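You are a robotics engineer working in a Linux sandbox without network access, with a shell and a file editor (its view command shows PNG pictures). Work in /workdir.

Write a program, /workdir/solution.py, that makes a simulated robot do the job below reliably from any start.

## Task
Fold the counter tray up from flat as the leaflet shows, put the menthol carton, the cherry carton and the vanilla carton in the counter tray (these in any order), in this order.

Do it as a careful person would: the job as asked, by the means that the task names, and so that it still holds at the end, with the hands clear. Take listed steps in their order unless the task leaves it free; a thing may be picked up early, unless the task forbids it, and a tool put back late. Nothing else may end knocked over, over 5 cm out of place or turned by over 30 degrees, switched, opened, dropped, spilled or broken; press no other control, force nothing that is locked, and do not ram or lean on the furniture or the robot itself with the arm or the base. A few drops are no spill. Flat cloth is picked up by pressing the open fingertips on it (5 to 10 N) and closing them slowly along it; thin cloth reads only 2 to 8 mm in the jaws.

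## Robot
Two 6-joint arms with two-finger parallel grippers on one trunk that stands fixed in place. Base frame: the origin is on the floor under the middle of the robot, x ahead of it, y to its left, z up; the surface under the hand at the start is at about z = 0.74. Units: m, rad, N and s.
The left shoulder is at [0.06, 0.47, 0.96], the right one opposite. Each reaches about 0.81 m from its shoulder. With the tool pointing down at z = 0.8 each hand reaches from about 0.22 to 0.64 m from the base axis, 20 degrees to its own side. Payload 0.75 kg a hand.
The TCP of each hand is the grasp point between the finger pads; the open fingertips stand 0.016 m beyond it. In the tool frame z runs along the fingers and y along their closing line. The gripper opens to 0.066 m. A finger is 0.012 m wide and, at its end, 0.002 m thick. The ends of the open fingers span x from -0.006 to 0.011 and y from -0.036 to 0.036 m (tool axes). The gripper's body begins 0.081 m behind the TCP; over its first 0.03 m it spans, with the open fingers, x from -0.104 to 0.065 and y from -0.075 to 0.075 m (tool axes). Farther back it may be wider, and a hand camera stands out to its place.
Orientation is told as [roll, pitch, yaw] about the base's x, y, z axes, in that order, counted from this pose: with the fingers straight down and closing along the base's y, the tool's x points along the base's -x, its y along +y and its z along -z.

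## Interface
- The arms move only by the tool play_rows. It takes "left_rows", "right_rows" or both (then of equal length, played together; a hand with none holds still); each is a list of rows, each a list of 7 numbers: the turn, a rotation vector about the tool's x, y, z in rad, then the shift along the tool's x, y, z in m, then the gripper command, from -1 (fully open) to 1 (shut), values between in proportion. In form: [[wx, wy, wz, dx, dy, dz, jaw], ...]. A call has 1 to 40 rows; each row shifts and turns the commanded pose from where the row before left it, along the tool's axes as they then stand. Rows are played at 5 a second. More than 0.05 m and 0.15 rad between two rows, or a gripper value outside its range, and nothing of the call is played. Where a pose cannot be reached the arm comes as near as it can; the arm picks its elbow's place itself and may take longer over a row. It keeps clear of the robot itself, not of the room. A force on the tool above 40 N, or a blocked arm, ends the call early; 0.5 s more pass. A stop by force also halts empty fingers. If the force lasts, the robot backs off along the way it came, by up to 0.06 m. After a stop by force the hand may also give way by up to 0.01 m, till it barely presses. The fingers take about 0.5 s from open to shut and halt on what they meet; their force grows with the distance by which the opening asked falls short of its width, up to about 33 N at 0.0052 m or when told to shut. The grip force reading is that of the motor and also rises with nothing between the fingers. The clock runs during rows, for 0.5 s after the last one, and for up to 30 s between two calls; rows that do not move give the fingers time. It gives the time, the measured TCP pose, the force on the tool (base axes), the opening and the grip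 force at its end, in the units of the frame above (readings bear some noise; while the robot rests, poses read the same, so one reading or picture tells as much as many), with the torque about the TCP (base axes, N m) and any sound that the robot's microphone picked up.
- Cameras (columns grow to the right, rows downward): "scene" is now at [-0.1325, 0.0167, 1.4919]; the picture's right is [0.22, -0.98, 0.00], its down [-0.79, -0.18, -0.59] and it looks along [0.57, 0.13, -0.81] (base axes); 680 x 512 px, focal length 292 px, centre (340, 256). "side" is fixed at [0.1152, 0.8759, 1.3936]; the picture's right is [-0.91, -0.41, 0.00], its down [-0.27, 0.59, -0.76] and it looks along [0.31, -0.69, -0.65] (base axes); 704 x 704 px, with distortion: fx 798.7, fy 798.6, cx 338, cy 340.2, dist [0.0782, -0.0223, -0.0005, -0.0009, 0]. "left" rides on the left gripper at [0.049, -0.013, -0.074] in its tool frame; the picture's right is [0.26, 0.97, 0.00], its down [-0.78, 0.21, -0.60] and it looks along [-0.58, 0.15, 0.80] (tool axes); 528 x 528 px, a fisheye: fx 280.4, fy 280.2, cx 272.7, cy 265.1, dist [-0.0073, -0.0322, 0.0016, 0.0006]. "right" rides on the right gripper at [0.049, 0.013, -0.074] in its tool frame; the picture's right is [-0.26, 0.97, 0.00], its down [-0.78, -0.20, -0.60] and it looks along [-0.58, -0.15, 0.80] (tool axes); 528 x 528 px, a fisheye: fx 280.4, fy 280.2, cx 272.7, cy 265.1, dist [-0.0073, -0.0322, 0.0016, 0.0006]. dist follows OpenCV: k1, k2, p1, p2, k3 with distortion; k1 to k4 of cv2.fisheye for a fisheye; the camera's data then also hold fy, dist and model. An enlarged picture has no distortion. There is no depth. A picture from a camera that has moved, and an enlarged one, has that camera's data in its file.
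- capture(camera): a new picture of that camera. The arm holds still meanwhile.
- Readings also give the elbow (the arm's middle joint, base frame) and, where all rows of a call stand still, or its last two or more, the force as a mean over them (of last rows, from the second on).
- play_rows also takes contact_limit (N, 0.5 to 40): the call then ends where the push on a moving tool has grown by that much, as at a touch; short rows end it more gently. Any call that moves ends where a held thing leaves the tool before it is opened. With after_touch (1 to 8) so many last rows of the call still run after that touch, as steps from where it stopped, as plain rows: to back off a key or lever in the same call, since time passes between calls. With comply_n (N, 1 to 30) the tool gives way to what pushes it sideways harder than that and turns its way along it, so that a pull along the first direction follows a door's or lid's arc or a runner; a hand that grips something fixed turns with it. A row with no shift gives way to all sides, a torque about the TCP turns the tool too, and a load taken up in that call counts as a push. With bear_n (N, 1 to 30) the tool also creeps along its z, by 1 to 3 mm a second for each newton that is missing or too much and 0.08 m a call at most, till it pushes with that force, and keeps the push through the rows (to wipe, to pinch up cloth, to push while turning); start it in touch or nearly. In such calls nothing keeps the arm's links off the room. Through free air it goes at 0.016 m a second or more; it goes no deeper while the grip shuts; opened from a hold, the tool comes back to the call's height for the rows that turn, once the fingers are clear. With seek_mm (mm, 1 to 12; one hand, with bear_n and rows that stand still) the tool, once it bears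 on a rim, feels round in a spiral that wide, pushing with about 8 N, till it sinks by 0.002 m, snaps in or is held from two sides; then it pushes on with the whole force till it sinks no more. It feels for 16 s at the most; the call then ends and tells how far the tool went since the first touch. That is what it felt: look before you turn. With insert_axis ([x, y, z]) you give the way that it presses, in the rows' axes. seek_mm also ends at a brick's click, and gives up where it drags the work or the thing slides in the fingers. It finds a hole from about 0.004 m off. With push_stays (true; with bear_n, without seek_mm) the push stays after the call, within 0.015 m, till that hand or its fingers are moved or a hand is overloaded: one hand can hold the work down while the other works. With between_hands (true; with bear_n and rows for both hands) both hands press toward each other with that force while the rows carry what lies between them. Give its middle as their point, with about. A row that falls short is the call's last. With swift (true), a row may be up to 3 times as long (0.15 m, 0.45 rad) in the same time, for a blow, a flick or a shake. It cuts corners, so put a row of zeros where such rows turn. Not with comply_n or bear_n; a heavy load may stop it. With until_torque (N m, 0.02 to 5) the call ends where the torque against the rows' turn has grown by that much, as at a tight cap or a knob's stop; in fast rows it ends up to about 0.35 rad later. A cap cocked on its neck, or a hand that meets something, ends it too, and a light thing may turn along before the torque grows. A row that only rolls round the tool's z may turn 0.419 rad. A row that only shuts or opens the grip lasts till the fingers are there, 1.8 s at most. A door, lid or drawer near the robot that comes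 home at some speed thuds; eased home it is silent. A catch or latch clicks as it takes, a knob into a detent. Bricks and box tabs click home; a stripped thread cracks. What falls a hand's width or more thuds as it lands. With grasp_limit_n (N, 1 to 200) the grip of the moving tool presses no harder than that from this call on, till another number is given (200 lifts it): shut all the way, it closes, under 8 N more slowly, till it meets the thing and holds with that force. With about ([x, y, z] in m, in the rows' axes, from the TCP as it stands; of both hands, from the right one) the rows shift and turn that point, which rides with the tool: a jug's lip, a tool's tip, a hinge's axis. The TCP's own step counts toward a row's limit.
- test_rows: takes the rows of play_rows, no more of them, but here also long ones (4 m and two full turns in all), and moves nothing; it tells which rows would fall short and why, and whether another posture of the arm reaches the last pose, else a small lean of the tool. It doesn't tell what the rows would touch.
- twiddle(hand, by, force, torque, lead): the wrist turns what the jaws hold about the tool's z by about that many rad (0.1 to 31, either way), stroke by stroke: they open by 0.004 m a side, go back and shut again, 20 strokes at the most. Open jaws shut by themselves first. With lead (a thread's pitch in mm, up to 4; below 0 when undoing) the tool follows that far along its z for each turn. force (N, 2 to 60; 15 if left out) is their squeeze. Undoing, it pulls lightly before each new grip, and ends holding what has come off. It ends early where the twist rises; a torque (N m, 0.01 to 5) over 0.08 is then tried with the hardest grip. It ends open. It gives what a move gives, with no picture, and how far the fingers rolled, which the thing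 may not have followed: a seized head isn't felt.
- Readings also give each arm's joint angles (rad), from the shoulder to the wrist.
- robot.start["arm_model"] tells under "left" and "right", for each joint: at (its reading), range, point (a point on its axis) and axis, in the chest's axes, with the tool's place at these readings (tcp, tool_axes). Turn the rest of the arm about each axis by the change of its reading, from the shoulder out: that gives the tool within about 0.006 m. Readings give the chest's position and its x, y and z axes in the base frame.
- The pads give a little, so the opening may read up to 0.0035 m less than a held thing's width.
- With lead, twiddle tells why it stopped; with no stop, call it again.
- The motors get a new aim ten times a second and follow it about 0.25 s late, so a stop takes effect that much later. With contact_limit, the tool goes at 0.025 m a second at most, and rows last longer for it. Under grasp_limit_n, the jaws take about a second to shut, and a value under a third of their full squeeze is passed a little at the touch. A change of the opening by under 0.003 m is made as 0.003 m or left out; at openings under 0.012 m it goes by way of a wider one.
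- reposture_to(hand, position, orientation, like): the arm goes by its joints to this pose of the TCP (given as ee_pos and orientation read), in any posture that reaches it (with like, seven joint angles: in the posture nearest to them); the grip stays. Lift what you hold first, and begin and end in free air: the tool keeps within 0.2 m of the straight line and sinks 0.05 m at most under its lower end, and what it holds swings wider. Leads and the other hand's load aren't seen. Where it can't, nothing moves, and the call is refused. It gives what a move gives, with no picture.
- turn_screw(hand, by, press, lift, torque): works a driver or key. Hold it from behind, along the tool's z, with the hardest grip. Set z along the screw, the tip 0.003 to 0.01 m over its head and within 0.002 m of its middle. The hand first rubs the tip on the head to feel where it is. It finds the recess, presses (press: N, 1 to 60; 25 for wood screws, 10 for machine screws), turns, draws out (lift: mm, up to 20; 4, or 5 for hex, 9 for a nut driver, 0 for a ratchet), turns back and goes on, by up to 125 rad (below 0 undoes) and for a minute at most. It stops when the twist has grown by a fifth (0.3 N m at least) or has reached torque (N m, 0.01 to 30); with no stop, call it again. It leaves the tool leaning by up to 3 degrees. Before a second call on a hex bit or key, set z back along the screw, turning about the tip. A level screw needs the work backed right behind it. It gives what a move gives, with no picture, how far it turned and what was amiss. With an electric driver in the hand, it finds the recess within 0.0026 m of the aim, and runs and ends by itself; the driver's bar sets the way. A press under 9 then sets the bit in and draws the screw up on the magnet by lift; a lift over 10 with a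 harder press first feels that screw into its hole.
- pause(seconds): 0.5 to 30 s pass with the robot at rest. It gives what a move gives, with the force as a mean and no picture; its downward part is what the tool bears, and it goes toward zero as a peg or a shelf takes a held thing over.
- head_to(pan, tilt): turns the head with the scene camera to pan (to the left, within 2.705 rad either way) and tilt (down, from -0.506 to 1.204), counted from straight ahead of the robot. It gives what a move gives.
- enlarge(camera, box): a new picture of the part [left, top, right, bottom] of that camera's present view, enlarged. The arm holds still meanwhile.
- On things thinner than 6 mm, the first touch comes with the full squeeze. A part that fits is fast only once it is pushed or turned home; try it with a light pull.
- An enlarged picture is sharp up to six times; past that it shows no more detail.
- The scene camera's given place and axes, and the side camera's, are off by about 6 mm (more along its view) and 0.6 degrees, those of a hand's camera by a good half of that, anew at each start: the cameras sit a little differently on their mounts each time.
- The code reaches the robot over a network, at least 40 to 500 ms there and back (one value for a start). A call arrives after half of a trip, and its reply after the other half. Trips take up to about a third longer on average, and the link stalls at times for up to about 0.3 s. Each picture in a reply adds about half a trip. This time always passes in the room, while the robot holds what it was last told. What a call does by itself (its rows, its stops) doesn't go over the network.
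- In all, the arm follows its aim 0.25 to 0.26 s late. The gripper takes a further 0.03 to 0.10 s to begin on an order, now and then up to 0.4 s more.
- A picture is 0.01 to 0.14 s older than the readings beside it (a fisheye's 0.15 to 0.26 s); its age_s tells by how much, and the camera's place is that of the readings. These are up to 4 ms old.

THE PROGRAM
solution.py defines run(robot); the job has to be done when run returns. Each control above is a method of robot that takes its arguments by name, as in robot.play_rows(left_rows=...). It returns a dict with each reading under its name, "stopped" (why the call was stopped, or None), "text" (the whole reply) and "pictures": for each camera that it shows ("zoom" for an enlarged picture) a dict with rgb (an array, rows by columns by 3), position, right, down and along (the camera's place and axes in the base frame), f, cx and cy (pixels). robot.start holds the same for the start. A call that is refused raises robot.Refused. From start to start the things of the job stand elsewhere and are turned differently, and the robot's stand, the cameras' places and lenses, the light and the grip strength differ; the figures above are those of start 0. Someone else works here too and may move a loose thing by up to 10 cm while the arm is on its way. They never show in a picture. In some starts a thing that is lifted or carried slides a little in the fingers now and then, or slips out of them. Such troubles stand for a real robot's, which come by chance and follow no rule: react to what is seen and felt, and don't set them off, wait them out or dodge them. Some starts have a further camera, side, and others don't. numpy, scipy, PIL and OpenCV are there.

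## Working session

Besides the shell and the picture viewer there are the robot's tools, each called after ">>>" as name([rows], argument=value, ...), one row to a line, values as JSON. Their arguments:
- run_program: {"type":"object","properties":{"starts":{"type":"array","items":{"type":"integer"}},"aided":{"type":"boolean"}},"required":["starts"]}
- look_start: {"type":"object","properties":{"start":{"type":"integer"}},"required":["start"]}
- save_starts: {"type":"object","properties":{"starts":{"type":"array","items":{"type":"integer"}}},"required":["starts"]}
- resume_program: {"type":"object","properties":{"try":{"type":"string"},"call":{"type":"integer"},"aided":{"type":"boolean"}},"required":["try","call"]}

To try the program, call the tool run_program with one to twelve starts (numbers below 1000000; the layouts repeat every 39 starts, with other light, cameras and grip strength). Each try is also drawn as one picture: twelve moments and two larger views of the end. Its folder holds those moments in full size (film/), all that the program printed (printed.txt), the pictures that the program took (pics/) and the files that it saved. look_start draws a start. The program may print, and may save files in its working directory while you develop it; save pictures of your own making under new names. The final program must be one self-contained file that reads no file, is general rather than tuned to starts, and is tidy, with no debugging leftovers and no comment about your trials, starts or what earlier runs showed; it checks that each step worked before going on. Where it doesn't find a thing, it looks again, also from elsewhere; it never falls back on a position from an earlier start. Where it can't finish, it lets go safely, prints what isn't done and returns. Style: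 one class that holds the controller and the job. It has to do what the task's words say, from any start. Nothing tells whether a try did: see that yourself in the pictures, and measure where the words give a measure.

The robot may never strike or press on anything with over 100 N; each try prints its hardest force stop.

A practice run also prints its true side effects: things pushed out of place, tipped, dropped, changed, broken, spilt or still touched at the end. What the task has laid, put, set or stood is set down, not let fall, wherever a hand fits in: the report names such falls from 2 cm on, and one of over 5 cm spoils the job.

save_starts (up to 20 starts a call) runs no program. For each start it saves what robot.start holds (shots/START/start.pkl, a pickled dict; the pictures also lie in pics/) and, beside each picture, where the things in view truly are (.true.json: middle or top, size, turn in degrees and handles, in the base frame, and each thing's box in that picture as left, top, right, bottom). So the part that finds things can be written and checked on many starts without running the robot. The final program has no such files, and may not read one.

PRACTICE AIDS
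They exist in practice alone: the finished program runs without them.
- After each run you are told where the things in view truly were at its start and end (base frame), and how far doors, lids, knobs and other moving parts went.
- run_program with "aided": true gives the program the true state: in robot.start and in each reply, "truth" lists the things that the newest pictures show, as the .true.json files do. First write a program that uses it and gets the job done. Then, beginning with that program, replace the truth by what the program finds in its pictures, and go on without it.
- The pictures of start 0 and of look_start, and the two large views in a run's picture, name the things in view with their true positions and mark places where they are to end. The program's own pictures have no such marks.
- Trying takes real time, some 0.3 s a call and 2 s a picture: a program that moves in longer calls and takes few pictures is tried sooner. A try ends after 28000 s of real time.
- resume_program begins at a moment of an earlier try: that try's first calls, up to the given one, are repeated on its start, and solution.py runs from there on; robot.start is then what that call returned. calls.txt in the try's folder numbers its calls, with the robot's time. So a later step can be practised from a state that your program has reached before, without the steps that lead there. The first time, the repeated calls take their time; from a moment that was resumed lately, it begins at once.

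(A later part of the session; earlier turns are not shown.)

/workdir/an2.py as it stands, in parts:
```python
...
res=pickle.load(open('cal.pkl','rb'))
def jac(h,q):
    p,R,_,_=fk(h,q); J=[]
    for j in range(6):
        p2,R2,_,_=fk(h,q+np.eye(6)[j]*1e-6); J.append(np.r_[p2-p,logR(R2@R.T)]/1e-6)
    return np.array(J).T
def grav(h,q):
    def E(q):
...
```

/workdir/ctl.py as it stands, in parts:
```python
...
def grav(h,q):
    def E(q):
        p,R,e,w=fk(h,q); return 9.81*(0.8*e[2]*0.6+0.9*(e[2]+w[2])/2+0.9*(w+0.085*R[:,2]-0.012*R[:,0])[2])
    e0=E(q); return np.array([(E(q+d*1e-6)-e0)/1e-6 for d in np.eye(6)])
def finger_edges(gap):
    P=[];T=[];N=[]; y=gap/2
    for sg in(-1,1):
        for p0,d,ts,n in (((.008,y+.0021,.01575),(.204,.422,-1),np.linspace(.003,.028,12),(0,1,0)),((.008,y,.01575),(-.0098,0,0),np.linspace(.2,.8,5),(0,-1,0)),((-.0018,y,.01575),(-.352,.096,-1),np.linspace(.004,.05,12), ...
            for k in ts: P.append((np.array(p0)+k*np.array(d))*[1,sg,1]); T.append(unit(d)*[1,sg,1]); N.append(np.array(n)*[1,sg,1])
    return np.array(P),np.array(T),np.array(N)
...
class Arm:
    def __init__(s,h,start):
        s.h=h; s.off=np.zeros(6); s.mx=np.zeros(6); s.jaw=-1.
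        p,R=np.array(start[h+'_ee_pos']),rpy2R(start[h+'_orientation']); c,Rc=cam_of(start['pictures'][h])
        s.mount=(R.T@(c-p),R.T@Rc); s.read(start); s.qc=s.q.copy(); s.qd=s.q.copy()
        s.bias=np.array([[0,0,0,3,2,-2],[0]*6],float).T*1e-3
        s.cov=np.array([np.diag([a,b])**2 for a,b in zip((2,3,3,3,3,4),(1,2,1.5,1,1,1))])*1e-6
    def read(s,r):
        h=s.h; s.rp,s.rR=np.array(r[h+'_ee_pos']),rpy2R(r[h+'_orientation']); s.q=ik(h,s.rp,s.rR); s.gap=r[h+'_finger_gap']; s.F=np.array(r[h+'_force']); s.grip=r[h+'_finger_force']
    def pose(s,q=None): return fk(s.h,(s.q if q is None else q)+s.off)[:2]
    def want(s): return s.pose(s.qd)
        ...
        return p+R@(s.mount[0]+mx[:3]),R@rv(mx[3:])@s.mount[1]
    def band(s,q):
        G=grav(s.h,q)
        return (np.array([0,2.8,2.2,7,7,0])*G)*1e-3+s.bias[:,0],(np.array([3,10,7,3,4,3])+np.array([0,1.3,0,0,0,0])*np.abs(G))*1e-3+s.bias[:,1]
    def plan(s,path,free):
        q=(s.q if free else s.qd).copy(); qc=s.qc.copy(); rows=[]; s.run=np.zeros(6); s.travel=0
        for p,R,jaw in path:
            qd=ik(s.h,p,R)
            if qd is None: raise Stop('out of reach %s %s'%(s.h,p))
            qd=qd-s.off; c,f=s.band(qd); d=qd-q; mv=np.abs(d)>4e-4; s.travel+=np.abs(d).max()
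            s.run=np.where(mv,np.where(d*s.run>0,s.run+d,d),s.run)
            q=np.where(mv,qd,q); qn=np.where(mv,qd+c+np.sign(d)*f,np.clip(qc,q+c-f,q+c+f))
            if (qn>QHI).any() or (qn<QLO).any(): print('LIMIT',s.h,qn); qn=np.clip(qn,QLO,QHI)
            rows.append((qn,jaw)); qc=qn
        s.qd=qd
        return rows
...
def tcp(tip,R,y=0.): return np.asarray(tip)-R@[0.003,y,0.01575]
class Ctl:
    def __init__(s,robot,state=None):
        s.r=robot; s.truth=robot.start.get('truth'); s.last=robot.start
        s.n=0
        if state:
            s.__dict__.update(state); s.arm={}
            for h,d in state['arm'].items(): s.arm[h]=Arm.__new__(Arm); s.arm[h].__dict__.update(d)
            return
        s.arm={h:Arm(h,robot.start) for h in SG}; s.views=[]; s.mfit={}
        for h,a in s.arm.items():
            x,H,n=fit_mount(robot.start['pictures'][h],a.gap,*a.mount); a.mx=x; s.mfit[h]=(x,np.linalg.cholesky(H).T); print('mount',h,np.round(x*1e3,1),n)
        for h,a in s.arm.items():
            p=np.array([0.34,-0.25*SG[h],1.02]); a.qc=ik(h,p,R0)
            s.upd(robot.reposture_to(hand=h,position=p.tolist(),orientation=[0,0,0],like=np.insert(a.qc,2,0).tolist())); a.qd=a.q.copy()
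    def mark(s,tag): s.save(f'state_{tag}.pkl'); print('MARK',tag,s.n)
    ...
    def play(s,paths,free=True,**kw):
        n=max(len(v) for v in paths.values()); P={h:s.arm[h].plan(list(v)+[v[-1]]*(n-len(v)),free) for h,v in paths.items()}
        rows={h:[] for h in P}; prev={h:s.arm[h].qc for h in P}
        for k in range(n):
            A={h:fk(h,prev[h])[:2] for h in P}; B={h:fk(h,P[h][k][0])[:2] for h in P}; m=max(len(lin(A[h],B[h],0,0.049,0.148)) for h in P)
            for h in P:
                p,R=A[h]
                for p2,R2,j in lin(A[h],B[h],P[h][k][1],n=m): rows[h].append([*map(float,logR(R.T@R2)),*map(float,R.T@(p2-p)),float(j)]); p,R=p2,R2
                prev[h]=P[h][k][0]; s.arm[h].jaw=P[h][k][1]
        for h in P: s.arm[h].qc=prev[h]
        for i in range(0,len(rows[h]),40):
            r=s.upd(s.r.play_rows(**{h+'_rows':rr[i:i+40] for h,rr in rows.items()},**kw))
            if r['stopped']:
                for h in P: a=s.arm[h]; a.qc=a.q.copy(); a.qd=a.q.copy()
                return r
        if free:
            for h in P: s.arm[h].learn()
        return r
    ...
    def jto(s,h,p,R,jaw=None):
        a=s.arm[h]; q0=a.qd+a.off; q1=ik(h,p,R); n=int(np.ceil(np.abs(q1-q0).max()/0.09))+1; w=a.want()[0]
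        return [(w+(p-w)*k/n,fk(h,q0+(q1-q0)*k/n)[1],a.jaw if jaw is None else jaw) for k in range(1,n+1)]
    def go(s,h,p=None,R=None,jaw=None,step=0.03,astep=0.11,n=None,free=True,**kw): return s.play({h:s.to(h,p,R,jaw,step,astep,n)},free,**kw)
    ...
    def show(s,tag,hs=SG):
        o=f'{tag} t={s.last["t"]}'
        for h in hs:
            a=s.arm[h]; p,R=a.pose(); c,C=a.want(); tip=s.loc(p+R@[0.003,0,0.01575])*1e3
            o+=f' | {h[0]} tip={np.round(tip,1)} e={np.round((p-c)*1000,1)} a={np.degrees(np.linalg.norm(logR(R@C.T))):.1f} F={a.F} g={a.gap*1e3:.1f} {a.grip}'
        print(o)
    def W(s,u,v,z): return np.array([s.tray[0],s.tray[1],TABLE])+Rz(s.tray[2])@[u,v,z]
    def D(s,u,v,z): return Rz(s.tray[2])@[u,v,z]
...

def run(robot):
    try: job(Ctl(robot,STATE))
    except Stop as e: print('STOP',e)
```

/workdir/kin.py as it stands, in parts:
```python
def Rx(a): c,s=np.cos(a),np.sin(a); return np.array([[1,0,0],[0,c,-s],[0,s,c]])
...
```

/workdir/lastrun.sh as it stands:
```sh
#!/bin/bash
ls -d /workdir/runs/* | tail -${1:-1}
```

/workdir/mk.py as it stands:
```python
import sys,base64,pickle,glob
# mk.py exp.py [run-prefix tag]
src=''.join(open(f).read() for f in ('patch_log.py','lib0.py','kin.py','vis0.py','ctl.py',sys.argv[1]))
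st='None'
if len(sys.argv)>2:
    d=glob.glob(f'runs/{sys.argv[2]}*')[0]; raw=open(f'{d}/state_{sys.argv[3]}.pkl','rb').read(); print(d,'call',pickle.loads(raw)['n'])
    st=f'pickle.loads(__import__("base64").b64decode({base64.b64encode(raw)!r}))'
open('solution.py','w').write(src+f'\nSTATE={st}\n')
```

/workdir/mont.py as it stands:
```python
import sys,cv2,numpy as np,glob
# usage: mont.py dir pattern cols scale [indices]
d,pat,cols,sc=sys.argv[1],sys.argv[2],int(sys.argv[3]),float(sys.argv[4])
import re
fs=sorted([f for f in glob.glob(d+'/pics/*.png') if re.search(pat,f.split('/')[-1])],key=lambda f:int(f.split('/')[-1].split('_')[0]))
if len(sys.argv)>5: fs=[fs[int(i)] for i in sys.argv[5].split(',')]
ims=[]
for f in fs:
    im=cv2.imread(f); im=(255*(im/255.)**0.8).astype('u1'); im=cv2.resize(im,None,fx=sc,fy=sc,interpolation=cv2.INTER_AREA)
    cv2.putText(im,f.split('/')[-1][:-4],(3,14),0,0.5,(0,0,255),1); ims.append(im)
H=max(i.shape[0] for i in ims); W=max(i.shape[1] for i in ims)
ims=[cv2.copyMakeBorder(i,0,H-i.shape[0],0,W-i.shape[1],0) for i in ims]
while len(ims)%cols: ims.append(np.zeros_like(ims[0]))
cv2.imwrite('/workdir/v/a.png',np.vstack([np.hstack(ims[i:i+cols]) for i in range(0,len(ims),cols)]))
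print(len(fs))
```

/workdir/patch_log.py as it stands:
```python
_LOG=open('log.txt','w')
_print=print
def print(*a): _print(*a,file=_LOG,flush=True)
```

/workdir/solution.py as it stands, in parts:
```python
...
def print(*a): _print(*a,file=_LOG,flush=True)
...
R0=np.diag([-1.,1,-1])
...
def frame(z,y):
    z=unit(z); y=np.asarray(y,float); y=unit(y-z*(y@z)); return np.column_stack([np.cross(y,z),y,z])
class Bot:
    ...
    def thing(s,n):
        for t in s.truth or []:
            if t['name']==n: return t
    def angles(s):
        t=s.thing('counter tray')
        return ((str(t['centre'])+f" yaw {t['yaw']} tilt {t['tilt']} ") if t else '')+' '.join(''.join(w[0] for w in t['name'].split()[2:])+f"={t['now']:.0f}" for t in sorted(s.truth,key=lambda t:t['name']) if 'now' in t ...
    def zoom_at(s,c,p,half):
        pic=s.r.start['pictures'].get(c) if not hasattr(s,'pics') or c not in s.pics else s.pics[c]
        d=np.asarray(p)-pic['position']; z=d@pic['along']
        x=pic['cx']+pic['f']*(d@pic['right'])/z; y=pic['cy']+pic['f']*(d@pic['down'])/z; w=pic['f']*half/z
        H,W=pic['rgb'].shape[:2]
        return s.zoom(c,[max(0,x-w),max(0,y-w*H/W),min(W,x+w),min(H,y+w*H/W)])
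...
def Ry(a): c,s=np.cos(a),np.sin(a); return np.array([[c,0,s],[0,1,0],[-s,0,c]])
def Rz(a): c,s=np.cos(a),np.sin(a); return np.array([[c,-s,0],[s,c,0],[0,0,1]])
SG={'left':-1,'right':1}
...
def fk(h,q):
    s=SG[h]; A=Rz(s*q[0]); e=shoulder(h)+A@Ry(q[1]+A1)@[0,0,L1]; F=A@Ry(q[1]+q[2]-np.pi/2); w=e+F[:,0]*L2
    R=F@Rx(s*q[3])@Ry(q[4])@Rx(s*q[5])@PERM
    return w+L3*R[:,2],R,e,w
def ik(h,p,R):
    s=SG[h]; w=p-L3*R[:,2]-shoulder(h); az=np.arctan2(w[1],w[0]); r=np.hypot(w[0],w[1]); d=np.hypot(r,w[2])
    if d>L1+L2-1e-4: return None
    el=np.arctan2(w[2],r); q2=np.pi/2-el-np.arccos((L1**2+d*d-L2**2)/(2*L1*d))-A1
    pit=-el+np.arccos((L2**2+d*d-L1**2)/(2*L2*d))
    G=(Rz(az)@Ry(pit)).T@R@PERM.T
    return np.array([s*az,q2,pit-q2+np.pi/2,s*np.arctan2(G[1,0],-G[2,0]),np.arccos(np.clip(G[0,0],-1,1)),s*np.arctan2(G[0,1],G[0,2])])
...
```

View /workdir/v/a.png

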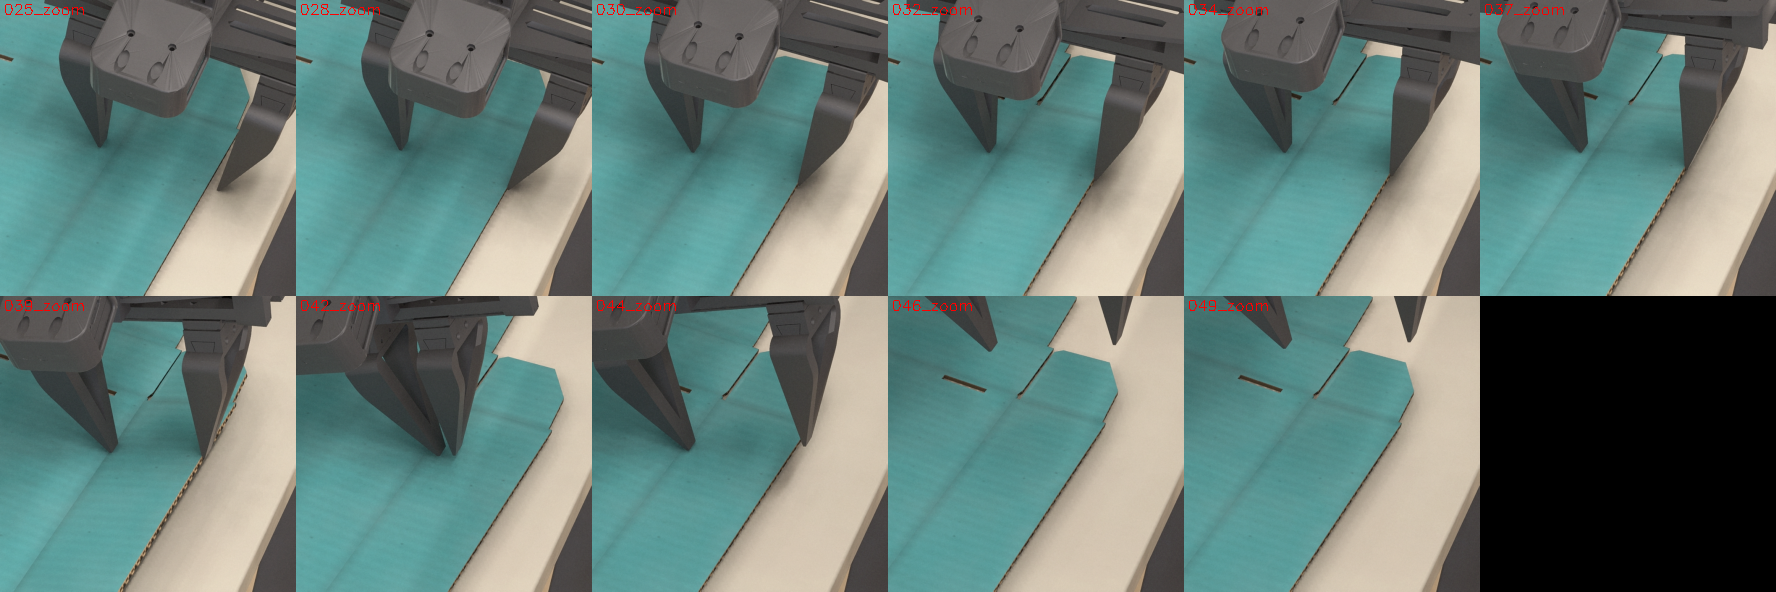

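```bash
cd /workdir
python3 - <<'EOF'
s=open('ctl.py').read()
s=s.replace("""    def band(s,q):
        G=grav(s.h,q)
        return (np.array([0,2.8,2.2,7,7,0])*G)*1e-3+s.bias[:,0],(np.array([3,10,7,3,4,3])+np.array([0,1.3,0,0,0,0])*np.abs(G))*1e-3+s.bias[:,1]
""","""    def band(s,q,tau=0):
        G=grav(s.h,q)+tau
        return (np.array([7,2.8,2.2,9,8,30])*G)*1e-3+s.bias[:,0],(np.array([3,10,3,3,4,3])+np.array([1,1.3,1.1,1,1,0])*np.abs(G))*1e-3+s.bias[:,1]
""")
s=s.replace("""        for p,R,jaw in path:
            qd=ik(s.h,p,R)""","""        for p,R,jaw,*ex in path:
            qd=ik(s.h,p,R)""")
s=s.replace("""qd=qd-s.off; c,f=s.band(qd); d=qd-q; mv=np.abs(d)>4e-4;""","""qd=qd-s.off; tau=jac(s.h,qd).T@np.r_[ex[0],np.cross(ex[1]-p,ex[0])] if ex else np.zeros(6)
            c,f=s.band(qd,tau); d=qd-q; d=np.where(np.abs(d)>4e-4,d,(tau-getattr(s,'tau',0))*1e-3*(np.abs(tau-getattr(s,'tau',0))>0.4)); s.tau=tau; mv=np.abs(d)>4e-4;""")
s=s.replace("def finger_edges","""def jac(h,q):
    p,R,_,_=fk(h,q); J=[]
    for d in np.eye(6):
        p2,R2,_,_=fk(h,q+d*1e-6); W=R2@R.T; J.append(np.r_[p2-p,W[2,1],W[0,2],W[1,0]]/1e-6)
    return np.array(J).T
def finger_edges""")
s=s.replace("""                for h in P: a=s.arm[h]; a.qc=a.q.copy(); a.qd=a.q.copy()""","""                for h in P: a=s.arm[h]; a.qc=a.q.copy(); a.qd=a.q.copy(); a.tau=0""")
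s=s.replace("""
def run(robot):""","""    def press(s,h,tip,R,F,y=0.,jaw=None):
        a=s.arm[h]; s.go(h,tcp(tip+Z*0.008,R,y),R,jaw,step=0.012)
        s.go(h,tcp(tip-Z*0.003,R,y),R,step=0.004,free=False); s.show('  touch',[h])
        a.qd=a.q.copy(); p,R=a.pose(); pt=p+R@[0.003,y,0.01575]
        s.play({h:[(p,R,a.jaw,-Z*F*k,pt) for k in (0.5,1)]},free=False); s.show('  press',[h])
        return pt
    def tray_now(s):
        t=s.thing('counter tray'); return np.array([*t['centre'][:2],np.radians(t['yaw'])%np.pi])

def run(robot):""")
open('ctl.py','w').write(s)
EOF
cat > e13.py <<'EOF'
def look(b,tag,hs=SG,at=(0,0,0.02),half=0.2):
    b.show(tag,hs); b.zoom_at('side',b.W(*at),half); print('     ',b.angles())
def ori(inward,th,flip,side=0):
    th=np.radians(th); R=frame(inward*np.sin(th)-Z*np.cos(th),inward*np.cos(th)+Z*np.sin(th))
    return (R@Rz(np.pi) if flip else R)@Ry(np.radians(side))
def best(h,p,inward,th):
    qs=[ik(h,p,ori(inward,th,f)) for f in (0,1)]; return int(abs(qs[1][5])<abs(qs[0][5]))
def pinch(b,h,u,sv):
    a=b.arm[h]; inward=b.D(0,-sv,0); g=0.066; tip=b.W(u,sv*0.053,0.003); fl=best(h,tip+Z*.05,inward,0); sy=-1 if fl else 1
    R=ori(inward,2.3,fl); b.play({h:b.jto(h,tcp(tip+Z*0.07,R,sy*g/2),R,-1)})
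    F=22; pt=b.press(h,tip,R,F,sy*g/2)
    p,R=a.want(); b.play({h:[(p,R,1,-Z*F,pt)]*2},free=False,grasp_limit_n=9); look(b,'closed',[h])
    g=a.gap; p,R=a.pose(); a.qd=a.q.copy(); piv=p+R@[0.003,sy*g/2,0.01575]; t0=2.3
    for t in (-8,-18,-26,-32):
        b.play({h:[(tcp(piv,ori(inward,x,fl),sy*g/2),ori(inward,x,fl),1,-Z*F,piv) for x in np.linspace(t0,t,5)[1:]]},free=False); t0=t; look(b,f'arc {t}',[h])
        if a.gap<0.045: break
    p,R=a.want(); b.play({h:[(p+Z*0.002,R,-1)]*2+[(p+Z*0.03,R,-1),(p+Z*0.06,R,-1)]},free=False); look(b,'up',[h])
def job(b):
    b.play({'left':b.jto('left',np.array([0.33,0.4,0.95]),R0)})
    pinch(b,'right',-0.07,1); b.mark('p1')
EOF
python3 mk.py e13.py 017 cal
```

```text
runs/017_start33 call 14
```

>>> resume_program(try="017_start33", call=14, aided=true)

```text
start 33: the program crashed; ended at 34 s after 6 calls; force stops 0; side effects: ct tray is still touched; ct tray back is still touched; picture: runs/018_start33/film.png
truly, at the start (base frame, m): counter tray middle [0.383, 0.014, 0.741], turned 88.0 degrees; menthol carton middle [0.546, 0.413, 0.762], turned -117.0 degrees; counter tray inside top [0.379, 0.014, 0.743], turned 88.0 degrees; cherry carton middle [0.604, -0.29, 0.762], turned 134.0 degrees; vanilla carton middle [0.396, -0.309, 0.762], turned -142.0 degrees; counter tray right wall top middle [0.388, 0.186, 0.741], turned to 0.0 degrees (shut 90.0, open 0.0); counter tray right outer wall middle [0.387, 0.156, 0.741], turned to 0.0 degrees (shut 90.0, open 0.0); counter tray right inner wall middle [0.389, 0.216, 0.741], turned to 0.0 degrees (shut 90.0, open 0.0); counter tray right back ear middle [0.3, 0.156, 0.741], turned to 0.0 degrees (shut 90.0, open 0.0); counter tray right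 front ear middle [0.474, 0.151, 0.741], turned to 0.0 degrees (shut 90.0, open 0.0); counter tray back wall middle [0.295, 0.016, 0.741], turned to 0.0 degrees (shut 90.0, open 0.0); counter tray front wall middle [0.472, 0.012, 0.741], turned to 0.0 degrees (shut 90.0, open 0.0); counter tray left inner wall middle [0.378, -0.188, 0.741], turned to 0.0 degrees (shut 90.0, open 0.0); counter tray left wall top middle [0.379, -0.158, 0.741], turned to 0.0 degrees (shut 90.0, open 0.0); counter tray left outer wall middle [0.38, -0.129, 0.741], turned to 0.0 degrees (shut 90.0, open 0.0); counter tray left back ear middle [0.293, -0.123, 0.741], turned to 0.0 degrees (shut 90.0, open 0.0)
truly, at the end (base frame, m): counter tray middle [0.383, 0.014, 0.741], turned 88.0 degrees; menthol carton middle [0.546, 0.413, 0.762], turned -117.0 degrees; counter tray inside top [0.379, 0.014, 0.743], turned 88.0 degrees; cherry carton middle [0.604, -0.29, 0.762], turned 134.0 degrees; vanilla carton middle [0.396, -0.309, 0.762], turned -142.0 degrees; counter tray left back ear middle [0.293, -0.123, 0.741], turned to 0.0 degrees (shut 90.0, open 0.0); counter tray back wall middle [0.295, 0.016, 0.741], turned to 0.0 degrees (shut 90.0, open 0.0); counter tray left outer wall middle [0.379, -0.128, 0.742], turned to 0.0 degrees (shut 90.0, open 0.0); counter tray left wall top middle [0.378, -0.158, 0.742], turned to -0.0 degrees (shut 90.0, open 0.0); counter tray left inner wall middle [0.378, -0.188, 0.742], turned to -0.0 degrees (shut 90.0, open 0.0); counter tray left front ear middle [0.466, -0.128, 0.742], turned to 0.0 degrees (shut 90.0, open 0.0); counter tray front wall middle [0.471, 0.012, 0.742], turned to -0.0 degrees (shut 90.0, open 0.0); counter tray right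 back ear middle [0.3, 0.156, 0.742], turned to 0.0 degrees (shut 90.0, open 0.0); counter tray right outer wall middle [0.387, 0.156, 0.742], turned to 0.1 degrees (shut 90.0, open 0.0); counter tray right wall top middle [0.387, 0.186, 0.742], turned to -0.0 degrees (shut 90.0, open 0.0); counter tray right front ear middle [0.473, 0.151, 0.742], turned to -0.0 degrees (shut 90.0, open 0.0)
truly, parts that move: counter tray right wall top turns from 90 (shut) to 0 (open) degrees: 0 at the start, 0 to 0 on the way, -0 at the end; counter tray right outer wall turns from 90 (shut) to 0 (open) degrees: 0 at the start, 0 to 0.1 on the way, 0.1 at the end; counter tray right inner wall turns from 90 (shut) to 0 (open) degrees: 0 at the start, 0 to 0 on the way, 0 at the end; counter tray right back ear turns from 90 (shut) to 0 (open) degrees: 0 at the start, 0 to 0 on the way, 0 at the end; counter tray right front ear turns from 90 (shut) to 0 (open) degrees: 0 at the start, 0 to 0 on the way, -0 at the end; counter tray back wall turns from 90 (shut) to 0 (open) degrees: 0 at the start, 0 to 0 on the way, 0 at the end; counter tray front wall turns from 90 (shut) to 0 (open) degrees: 0 at the start, 0 to 0 on the way, -0 at the end; counter tray left inner wall turns from 90 (shut) to 0 (open) degrees: 0 at the start, 0 to 0 on the way, -0 at the end
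Traceback (most recent call last):
  File "solution.py", line 321, in run
    try: job(Ctl(robot,STATE))
         ~~~^^^^^^^^^^^^^^^^^^
  File "solution.py", line 342, in job
    pinch(b,'right',-0.07,1); b.mark('p1')
    ~~~~~^^^^^^^^^^^^^^^^^^^
  File "solution.py", line 334, in pinch
    p,R=a.want(); b.play({h:[(p,R,1,-Z*F,pt)]*2},free=False,grasp_limit_n=9); look(b,'closed',[h])
                                                                              ~~~~^^^^^^^^^^^^^^^^
  File "solution.py", line 324, in look
    b.show(tag,hs); b.zoom_at('side',b.W(*at),half); print('     ',b.angles())
                    ~~~~~~~~~^^^^^^^^^^^^^^^^^^^^^^
  File "solution.py", line 64, in zoom_at
    d=np.asarray(p)-pic['position']; z=d@pic['along']
                    ~~~^^^^^^^^^^^^
TypeError: 'NoneType' object is not subscriptable
```

```bash
cd /workdir && D=$(./lastrun.sh); echo $D; cat $D/log.txt | cut -c1-200; python3 mont.py $D 'zoom' 6 0.42; tail -3 $D/calls.txt; head -3 $D/calls.txt
```

```text
/workdir/runs/018_start33
  touch t=27.3 | r tip=[-69.4  84.9   4.3] e=[1.  0.5 5.6] a=0.5 F=[-4.  -5.2 14. ] g=65.9 0.0
  press t=28.3 | r tip=[-69.5  84.8   4.3] e=[ 0.1 -0.1 -0. ] a=0.0 F=[ 0.6  1.7 18.6] g=65.9 0.0
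closed t=34.2 | r tip=[-69.8  83.7   4.3] e=[ 1.2 -0.5  0. ] a=0.2 F=[ 1.9  3.9 18.1] g=62.1 7.6
18 27.3 s play_rows
19 28.3 s play_rows
20 34.2 s play_rows
1 1.2 s reposture_to
2 2.4 s reposture_to
3 4.2 s play_rowsTraceback (most recent call last):
  File "/workdir/mont.py", line 11, in <module>
    H=max(i.shape[0] for i in ims); W=max(i.shape[1] for i in ims)
ValueError: max() iterable argument is empty
```

```bash
cd /workdir && python3 - <<'EOF'
s=open('ctl.py').read()
s=s.replace("        s.arm={h:Arm(h,robot.start) for h in SG};","        s.pics={c:{**p,'rgb':np.zeros(p['rgb'].shape[:2]+(0,))} for c,p in robot.start['pictures'].items()}\n        s.arm={h:Arm(h,robot.start) for h in SG};")
open('ctl.py','w').write(s)
import pickle,numpy as np
d=pickle.load(open('runs/017_start33/state_cal.pkl','rb')); st=pickle.load(open('shots/33/start.pkl','rb'))
d['pics']={c:{**p,'rgb':np.zeros(p['rgb'].shape[:2]+(0,))} for c,p in st['pictures'].items()}
pickle.dump(d,open('runs/017_start33/state_cal.pkl','wb'))
EOF
cat >> e13.py <<'EOF'
    b.tray=b.tray+(b.tray_now()-np.array([0.383,0.014,np.radians(88)]))
    # holder
    b.play({'right':b.jto('right',np.array([0.36,-0.12,0.88]),R0,-1)})
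    Rh=Rx(-0.2)@R0; b.play({'left':b.jto('left',tcp(b.W(0.09,-0.01,0.1),Rh),Rh,1)}); b.press('left',b.W(0.09,-0.01,0.003),Rh,12)
    h='right'; a=b.arm[h]; inward=b.D(0,-1,0); fl=1-best(h,b.W(-0.07,0.1,0.05),inward,20); fl=0; sy=1 if fl else -1
    R=ori(inward,20,fl); g=0.066; u=-0.08
    b.play({h:b.jto(h,tcp(b.W(u,0.128,0.09),R,sy*g/2),R,-1)})
    b.go(h,tcp(b.W(u,0.128,0.006),R,sy*g/2),step=0.012); look(b,'beside')
    b.go(h,tcp(b.W(u,0.108,0.007),R,sy*g/2),step=0.005); look(b,'under'); b.mark('under')
    r=0.046
    def arc(a0,a1,r=0.044): b.play({h:[(tcp(b.W(u,0.0614+r*np.cos(x)+0.0015*np.sin(x),0.003+r*np.sin(x)),R,sy*g/2),R,-1) for x in np.radians(np.linspace(a0,a1,int(abs(a1-a0)/6)+2)[1:])]})
    p=5
    for x in (30,10,60,35,90,65):
        arc(p,x); p=x; look(b,f'push {x}')
    b.mark('w90')
EOF
python3 mk.py e13.py 017 cal
```

```text
runs/017_start33 call 14
```

>>> resume_program(try="017_start33", call=14, aided=true)

```text
start 33: the program ran to its end; ended at 77 s after 37 calls; force stops 0; side effects: ct tray is still touched; picture: runs/019_start33/film.png
truly, at the start (base frame, m): counter tray middle [0.383, 0.014, 0.741], turned 88.0 degrees; menthol carton middle [0.546, 0.413, 0.762], turned -117.0 degrees; counter tray inside top [0.379, 0.014, 0.743], turned 88.0 degrees; cherry carton middle [0.604, -0.29, 0.762], turned 134.0 degrees; vanilla carton middle [0.396, -0.309, 0.762], turned -142.0 degrees; counter tray right wall top middle [0.388, 0.186, 0.741], turned to 0.0 degrees (shut 90.0, open 0.0); counter tray right outer wall middle [0.387, 0.156, 0.741], turned to 0.0 degrees (shut 90.0, open 0.0); counter tray right inner wall middle [0.389, 0.216, 0.741], turned to 0.0 degrees (shut 90.0, open 0.0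); counter tray right back ear middle [0.3, 0.156, 0.741], turned to 0.0 degrees (shut 90.0, open 0.0); counter tray right front ear middle [0.474, 0.151, 0.741], turned to 0.0 degrees (shut 90.0, open 0.0); counter tray back wall middle [0.295, 0.016, 0.741], turned to 0.0 degrees (shut 90.0, open 0.0); counter tray front wall middle [0.472, 0.012, 0.741], turned to 0.0 degrees (shut 90.0, open 0.0); counter tray left inner wall middle [0.378, -0.188, 0.741], turned to 0.0 degrees (shut 90.0, open 0.0); counter tray left wall top middle [0.379, -0.158, 0.741], turned to 0.0 degrees (shut 90.0, open 0.0); counter tray left outer wall middle [0.38, -0.129, 0.741], turned to 0.0 degrees (shut 90.0, open 0.0); counter tray left back ear middle [0.293, -0.123, 0.741], turned to 0.0 degrees (shut 90.0, open 0.0)
truly, at the end (base frame, m): counter tray middle [0.388, 0.016, 0.741], turned 88.0 degrees; menthol carton middle [0.546, 0.413, 0.762], turned -117.0 degrees; counter tray inside top [0.384, 0.016, 0.743], turned 88.0 degrees; cherry carton middle [0.604, -0.29, 0.762], turned 134.0 degrees; vanilla carton middle [0.396, -0.309, 0.762], turned -142.0 degrees; counter tray right outer wall middle [0.394, 0.159, 0.742], turned to 0.3 degrees (shut 90.0, open 0.0); counter tray right wall top middle [0.395, 0.188, 0.742], turned to -0.0 degrees (shut 90.0, open 0.0); counter tray right front ear middle [0.48, 0.152, 0.742], turned to 0.4 degrees (shut 90.0, open 0.0); counter tray left back ear middle [0.296, -0.12, 0.742], turned to 0.1 degrees (shut 90.0, open 0.0); counter tray right inner wall middle [0.396, 0.218, 0.742], turned to -0.0 degrees (shut 90.0, open 0.0); counter tray left outer wall middle [0.382, -0.126, 0.742], turned to 0.0 degrees (shut 90.0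, open 0.0); counter tray right back ear middle [0.307, 0.159, 0.742], turned to 0.0 degrees (shut 90.0, open 0.0); counter tray back wall middle [0.3, 0.02, 0.742], turned to 0.2 degrees (shut 90.0, open 0.0); counter tray front wall middle [0.476, 0.013, 0.741], turned to 0.0 degrees (shut 90.0, open 0.0); counter tray left wall top middle [0.381, -0.156, 0.742], turned to 0.0 degrees (shut 90.0, open 0.0); counter tray left inner wall middle [0.38, -0.185, 0.742], turned to 0.0 degrees (shut 90.0, open 0.0)
truly, parts that move: counter tray right wall top turns from 90 (shut) to 0 (open) degrees: 0 at the start, 0 to 0 on the way, -0 at the end; counter tray right outer wall turns from 90 (shut) to 0 (open) degrees: 0 at the start, 0 to 0.3 on the way, 0.3 at the end; counter tray right inner wall turns from 90 (shut) to 0 (open) degrees: 0 at the start, 0 to 0 on the way, -0 at the end; counter tray right back ear turns from 90 (shut) to 0 (open) degrees: 0 at the start, 0 to 0 on the way, 0 at the end; counter tray right front ear turns from 90 (shut) to 0 (open) degrees: 0 at the start, 0 to 0.4 on the way, 0.4 at the end; counter tray back wall turns from 90 (shut) to 0 (open) degrees: 0 at the start, 0 to 12 on the way, 0.2 at the end; counter tray front wall turns from 90 (shut) to 0 (open) degrees: 0 at the start, 0 to 0 on the way, 0 at the end; counter tray left inner wall turns from 90 (shut) to 0 (open) degrees: 0 at the start, 0 to 0 on the way, 0 at the end
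```

```bash
cd /workdir && D=$(./lastrun.sh); echo $D; cat $D/log.txt | cut -c1-200; python3 mont.py $D 'zoom' 5 0.5
```

```text
/workdir/runs/019_start33
  touch t=27.4 | r tip=[-70.4  84.1   4.5] e=[ 1.8 -0.5  5.8] a=0.5 F=[-3.3 -5.1 14.6] g=65.6 0.1
  press t=28.5 | r tip=[-70.5  84.1   4.5] e=[-0.  -0.1  0. ] a=0.2 F=[ 2.9  3.6 18.8] g=65.6 0.0
closed t=34.4 | r tip=[-70.9  83.4   4.3] e=[ 0.7 -0.5 -0.2] a=0.3 F=[-0.2 -0.3 16.4] g=62.4 7.6
      [0.383, 0.015, 0.741] yaw 88.0 tilt 0 bw=0 fw=-0 lbe=0 lfe=0 liw=-0 low=0 lwt=-0 rbe=0 rfe=-0 row=0 rwt=-0
arc -8 t=36.1 | r tip=[-71.4  82.8   9.9] e=[ 0.2 -0.4 -0.2] a=0.3 F=[-5.9 -7.1 14.4] g=61.8 7.0
      [0.383, 0.015, 0.741] yaw 88.0 tilt 0 bw=12 fw=-0 lbe=0 lfe=0 liw=-0 low=0 lwt=-0 rbe=0 rfe=-0 row=0 rwt=-0
arc -18 t=37.8 | r tip=[-72.8  78.5  12.7] e=[ 3.2 -2.  -2.6] a=0.6 F=[-3.1 -6.2 10.6] g=46.4 0.0
      [0.379, 0.013, 0.741] yaw 88.0 tilt 0 bw=0 fw=-0 lbe=0 lfe=0 liw=-0 low=0 lwt=-0 rbe=0 rfe=0 row=0 rwt=-0
arc -26 t=40.2 | r tip=[-76.4  80.9   8.7] e=[ -0.7  -5.3 -10.8] a=0.7 F=[-4.4 -6.5  3.5] g=10.5 0.0
      [0.367, 0.01, 0.741] yaw 87.0 tilt 0 bw=0 fw=-0 lbe=0 lfe=0 liw=-0 low=0 lwt=-0 rbe=0 rfe=0 row=0 rwt=-0
up t=42.0 | r tip=[-70.6  78.5  79.2] e=[ 1.8  0.2 -0.2] a=0.5 F=[-1.4 -1.  -4. ] g=65.9 0.0
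      [0.387, 0.017, 0.741] yaw 88.0 tilt 0 bw=0 fw=-0 lbe=0 lfe=0 liw=0 low=-0 lwt=-0 rbe=-0 rfe=0 row=0 rwt=-0
MARK p1 29
  touch t=52.9 | l tip=[ 89.  -11.2   4.4] e=[ 1.1 -0.9  4.4] a=0.3 F=[-2.5  3.7 10.6] g=0.0 18.6
  press t=54.0 | l tip=[ 89.  -11.2   4.3] e=[ 0.1 -0.  -0.1] a=0.2 F=[ 0.5  1.2 11.1] g=0.0 18.9
LIMIT right [ 1.1888  0.5378  1.7287 -0.4326  0.8315  3.0704]
LIMIT right [ 1.1888  0.5632  1.7327 -0.4456  0.8052  3.089 ]
LIMIT right [ 1.1888  0.5895  1.7351 -0.4594  0.7797  3.1082]
LIMIT right [ 1.1888  0.6166  1.736  -0.4738  0.7552 -3.1627]
   >> right hand out of reach, approached as far as the arm can: row 7 (row 7: joint 6 at its end (1 is at the shoulder); short by 0.005 m and 0.052 rad)
beside t=61.9 | l tip=[ 88.9 -11.3   4.3] e=[ 0.1 -0.1 -0.1] a=0.2 F=[-0.2  0.5 12.1] g=0.0 18.3 | r tip=[-80.8  99.1  24.3] e=[-1.8 -0.7  7.1] a=2.2 F=[-1.5 -2.2  3.9] g=65.9 0.1
      [0.388, 0.016, 0.741] yaw 88.0 tilt 0 bw=0 fw=0 lbe=0 liw=0 low=0 lwt=0 rbe=0 rfe=0 riw=-0 row=0 rwt=-0
LIMIT right [ 1.1743  0.6328  1.718  -0.4718  0.7556  3.1169]
LIMIT right [ 1.1658  0.6357  1.711  -0.4645  0.7645  3.0988]
LIMIT right [ 1.1573  0.6386  1.7039 -0.4623  0.7652  3.0879]
LIMIT right [ 1.1489  0.6417  1.6966 -0.46    0.7659  3.0769]
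LIMIT right [ 1.1406  0.6449  1.6891 -0.4576  0.7668  3.066 ]
under t=64.0 | l tip=[ 88.9 -11.3   4.3] e=[ 0.1 -0.1 -0.1] a=0.2 F=[ 0.   1.  12.2] g=0.0 18.7 | r tip=[-82.1  78.7  19.1] e=[-1.1 -1.7  1.1] a=8.5 F=[-4.2 -8.6  1.9] g=65.9 0.0
      [0.388, 0.016, 0.741] yaw 88.0 tilt 0 bw=0 fw=0 lbe=0 liw=0 low=0 lwt=0 rbe=0 rfe=0 riw=-0 row=0 rwt=-0
MARK under 39
LIMIT right [ 1.1367  0.5957  1.7025 -0.4568  0.7661  3.0595]
push 30 t=65.9 | l tip=[ 88.8 -11.3   4.3] e=[ 0.1 -0.2 -0.1] a=0.2 F=[-0.6  1.5 12.4] g=0.0 18.3 | r tip=[-80.3  72.4  35.4] e=[-2.4  0.1 -0.6] a=7.8 F=[-1.1 -1.1 -5.5] g=65.9 0.1
      [0.388, 0.016, 0.741] yaw 88.0 tilt 0 bw=0 fw=0 lbe=0 liw=0 low=0 lwt=0 rbe=0 rfe=0 riw=-0 row=0 rwt=-0
LIMIT right [ 1.1419  0.6351  1.7025 -0.4568  0.7661  3.0595]
push 10 t=67.6 | l tip=[ 88.8 -11.4   4.3] e=[ 0.2 -0.2 -0.1] a=0.2 F=[-0.1  1.  11.9] g=0.0 18.4 | r tip=[-82.8  75.2  23.7] e=[-0.6 -2.5  2.1] a=7.7 F=[1.9 3.1 2.9] g=65.9 0.0
      [0.388, 0.016, 0.741] yaw 88.0 tilt 0 bw=0 fw=0 lbe=0 liw=0 low=0 lwt=0 rbe=0 rfe=0 riw=-0 row=0 rwt=-0
push 60 t=70.3 | l tip=[ 88.8 -11.4   4.3] e=[ 0.2 -0.2 -0.1] a=0.3 F=[-0.8  1.6 11.5] g=0.0 18.9 | r tip=[-79.6  56.6  51.6] e=[-2.1  0.8 -0.4] a=7.9 F=[-1.2 -1.9 -5.4] g=65.9 0.1
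      [0.388, 0.016, 0.741] yaw 88.0 tilt 0 bw=0 fw=0 lbe=0 liw=0 low=0 lwt=0 rbe=0 rfe=0 riw=-0 row=0 rwt=-0
push 35 t=72.2 | l tip=[ 88.8 -11.4   4.3] e=[ 0.2 -0.2 -0.1] a=0.3 F=[-0.7  2.  12.2] g=0.0 18.6 | r tip=[-81.8  69.8  41. ] e=[-1.8 -1.4  1.8] a=7.6 F=[1.9 2.5 3. ] g=65.9 0.0
      [0.388, 0.016, 0.741] yaw 88.0 tilt 0 bw=0 fw=0 lbe=0 liw=0 low=0 lwt=0 rbe=0 rfe=0 riw=-0 row=0 rwt=-0
push 90 t=75.1 | l tip=[ 88.8 -11.4   4.3] e=[ 0.2 -0.2 -0.1] a=0.3 F=[-0.5  1.9 11.8] g=0.0 18.4 | r tip=[-79.7  36.9  55.9] e=[-4.3  0.9 -2. ] a=7.9 F=[-5.5 -8.7  1.4] g=65.9 0.1
      [0.388, 0.016, 0.741] yaw 88.0 tilt 0 bw=0 fw=0 lbe=0 liw=0 low=0 lwt=0 rbe=0 rfe=0 riw=-0 row=0 rwt=-0
push 65 t=77.0 | l tip=[ 88.7 -11.4   4.3] e=[ 0.2 -0.3 -0.1] a=0.3 F=[-0.6  0.6 12.5] g=0.0 18.2 | r tip=[-77.7  53.   60.8] e=[-1.9  2.5  6.9] a=7.6 F=[ 5.8  9.8 -3.6] g=65.9 0.2
      [0.388, 0.016, 0.741] yaw 88.0 tilt 0 bw=0 fw=0 lbe=0 liw=0 low=0 lwt=0 rbe=0 rfe=0 riw=-0 row=0 rwt=-0
MARK w90 51
13
```

View /workdir/v/a.png

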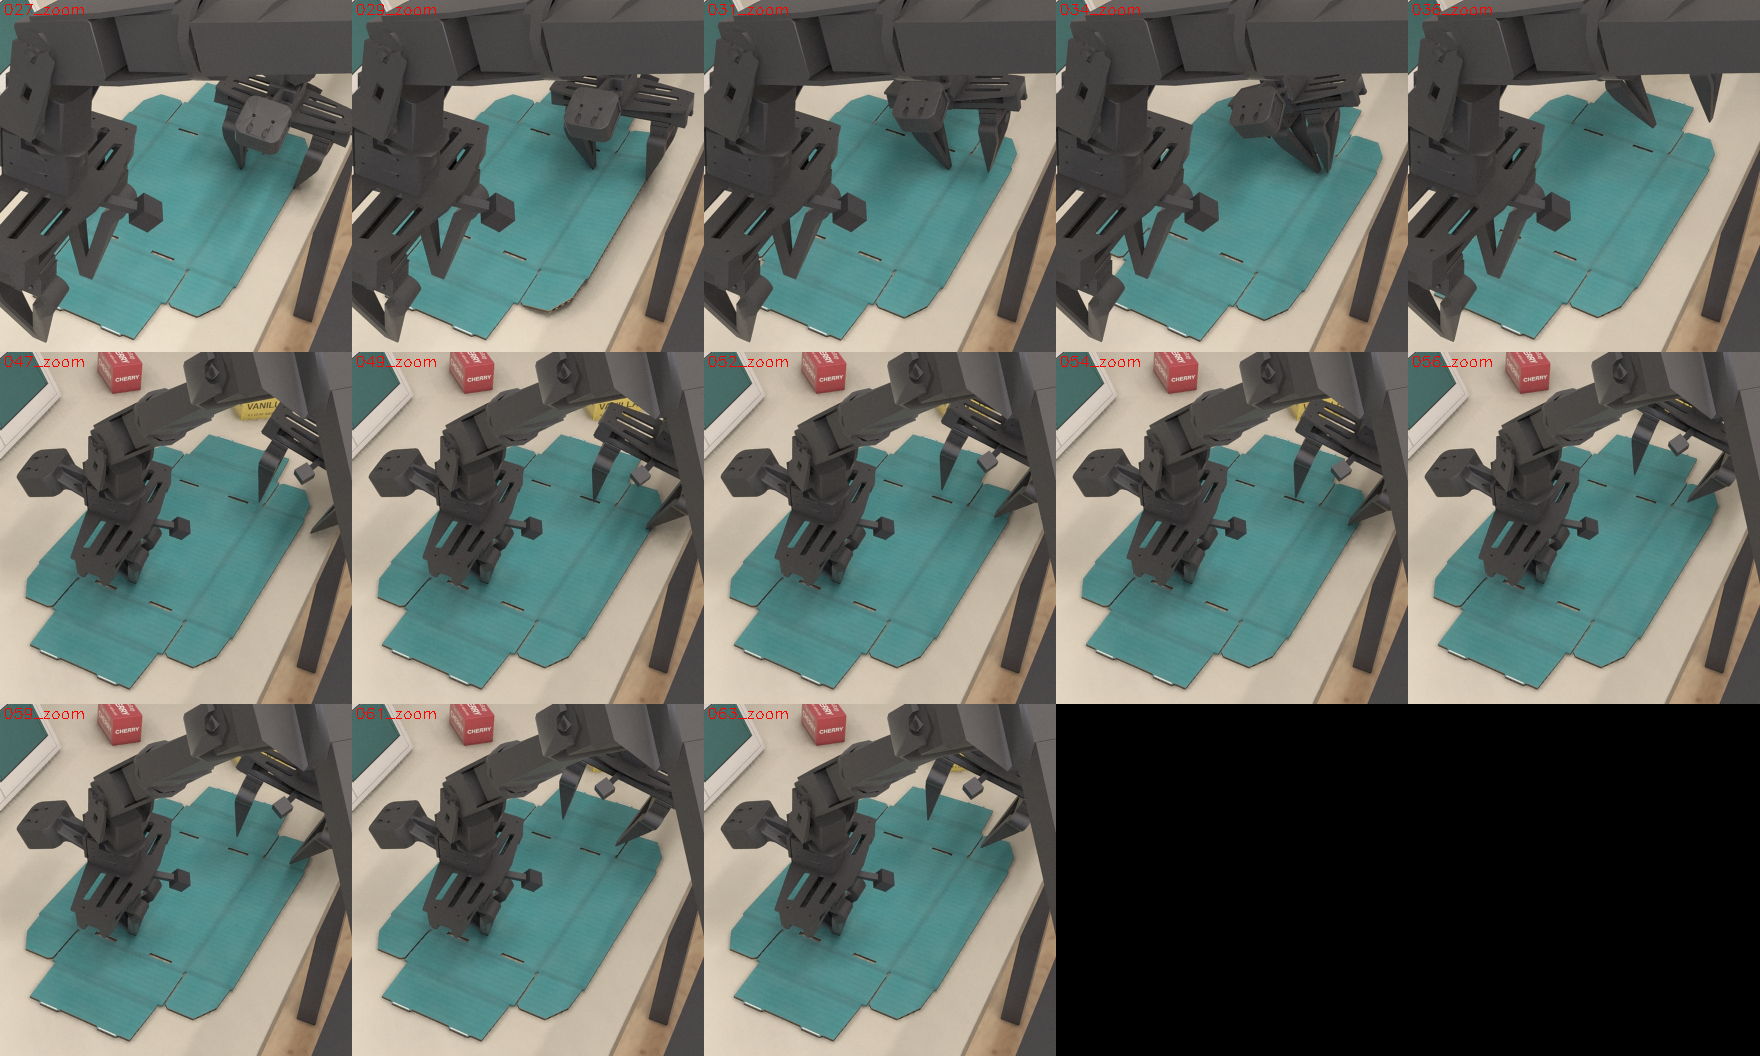

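```bash
cd /workdir && python3 - <<'EOF'
s=open('e13.py').read()
s=s.replace("F=22; pt","F=34; pt").replace("grasp_limit_n=9","grasp_limit_n=14").replace("for t in (-8,-18,-26,-32)","for t in (-8,-14,-20,-26,-32,-38)").replace("np.array([0.33,0.4,0.95])","np.array([0.5,0.45,0.95])")
s=s[:s.index("    b.tray=b.tray+")]
open('e13.py','w').write(s)
EOF
python3 mk.py e13.py 017 cal
```

```text
runs/017_start33 call 14
```

>>> resume_program(try="017_start33", call=14, aided=true)

```text
start 33: the program ran to its end; ended at 47 s after 21 calls; force stops 1, the hardest at 40 N; side effects: ct tray is still touched; picture: runs/020_start33/film.png
truly, at the start (base frame, m): counter tray middle [0.383, 0.014, 0.741], turned 88.0 degrees; menthol carton middle [0.546, 0.413, 0.762], turned -117.0 degrees; counter tray inside top [0.379, 0.014, 0.743], turned 88.0 degrees; cherry carton middle [0.604, -0.29, 0.762], turned 134.0 degrees; vanilla carton middle [0.396, -0.309, 0.762], turned -142.0 degrees; counter tray right wall top middle [0.388, 0.186, 0.741], turned to 0.0 degrees (shut 90.0, open 0.0); counter tray right outer wall middle [0.387, 0.156, 0.741], turned to 0.0 degrees (shut 90.0, open 0.0); counter tray right inner wall middle [0.389, 0.216, 0.741], turned to 0.0 degrees (shut 90.0, open 0.0); counter tray right back ear middle [0.3, 0.156, 0.741], turned to 0.0 degrees (shut 90.0, open 0.0); counter tray right front ear middle [0.474, 0.151, 0.741], turned to 0.0 degrees (shut 90.0, open 0.0); counter tray back wall middle [0.295, 0.016, 0.741], turned to 0.0 degrees (shut 90.0, open 0.0); counter tray front wall middle [0.472, 0.012, 0.741], turned to 0.0 degrees (shut 90.0, open 0.0); counter tray left inner wall middle [0.378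, -0.188, 0.741], turned to 0.0 degrees (shut 90.0, open 0.0); counter tray left wall top middle [0.379, -0.158, 0.741], turned to 0.0 degrees (shut 90.0, open 0.0); counter tray left outer wall middle [0.38, -0.129, 0.741], turned to 0.0 degrees (shut 90.0, open 0.0); counter tray left back ear middle [0.293, -0.123, 0.741], turned to 0.0 degrees (shut 90.0, open 0.0)
truly, at the end (base frame, m): counter tray middle [0.385, 0.016, 0.743], turned 88.0 degrees; menthol carton middle [0.546, 0.413, 0.762], turned -117.0 degrees; counter tray inside top [0.381, 0.016, 0.745], turned 88.0 degrees; cherry carton middle [0.604, -0.29, 0.762], turned 134.0 degrees; vanilla carton middle [0.396, -0.309, 0.762], turned -142.0 degrees; counter tray left back ear middle [0.295, -0.121, 0.747], turned to 0.1 degrees (shut 90.0, open 0.0); counter tray back wall middle [0.298, 0.018, 0.748], turned to 14.8 degrees (shut 90.0, open 0.0); counter tray left outer wall middle [0.381, -0.127, 0.743], turned to 0.3 degrees (shut 90.0, open 0.0); counter tray left wall top middle [0.38, -0.157, 0.744], turned to -0.0 degrees (shut 90.0, open 0.0); counter tray left inner wall middle [0.379, -0.186, 0.744], turned to -0.0 degrees (shut 90.0, open 0.0); counter tray left front ear middle [0.468, -0.127, 0.746], turned to 0.0 degrees (shut 90.0, open 0.0); counter tray front wall middle [0.474, 0.013, 0.746], turned to -0.0 degrees (shut 90.0, open 0.0); counter tray right back ear middle [0.304, 0.158, 0.747], turned to -0.0 degrees (shut 90.0, open 0.0); counter tray right outer wall middle [0.39, 0.158, 0.743], turned to 0.4 degrees (shut 90.0, open 0.0); counter tray right wall top middle [0.391, 0.188, 0.744], turned to -0.1 degrees (shut 90.0, open 0.0); counter tray right front ear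 middle [0.477, 0.152, 0.746], turned to -0.0 degrees (shut 90.0, open 0.0)
truly, parts that move: counter tray right wall top turns from 90 (shut) to 0 (open) degrees: 0 at the start, -0.1 to 0 on the way, -0.1 at the end; counter tray right outer wall turns from 90 (shut) to 0 (open) degrees: 0 at the start, 0 to 0.4 on the way, 0.4 at the end; counter tray right inner wall turns from 90 (shut) to 0 (open) degrees: 0 at the start, 0 to 0 on the way, 0 at the end; counter tray right back ear turns from 90 (shut) to 0 (open) degrees: 0 at the start, 0 to 0 on the way, -0 at the end; counter tray right front ear turns from 90 (shut) to 0 (open) degrees: 0 at the start, 0 to 0 on the way, -0 at the end; counter tray back wall turns from 90 (shut) to 0 (open) degrees: 0 at the start, 0 to 39.9 on the way, 14.8 at the end; counter tray front wall turns from 90 (shut) to 0 (open) degrees: 0 at the start, 0 to 0 on the way, -0 at the end; counter tray left inner wall turns from 90 (shut) to 0 (open) degrees: 0 at the start, 0 to 0 on the way, -0 at the end
```

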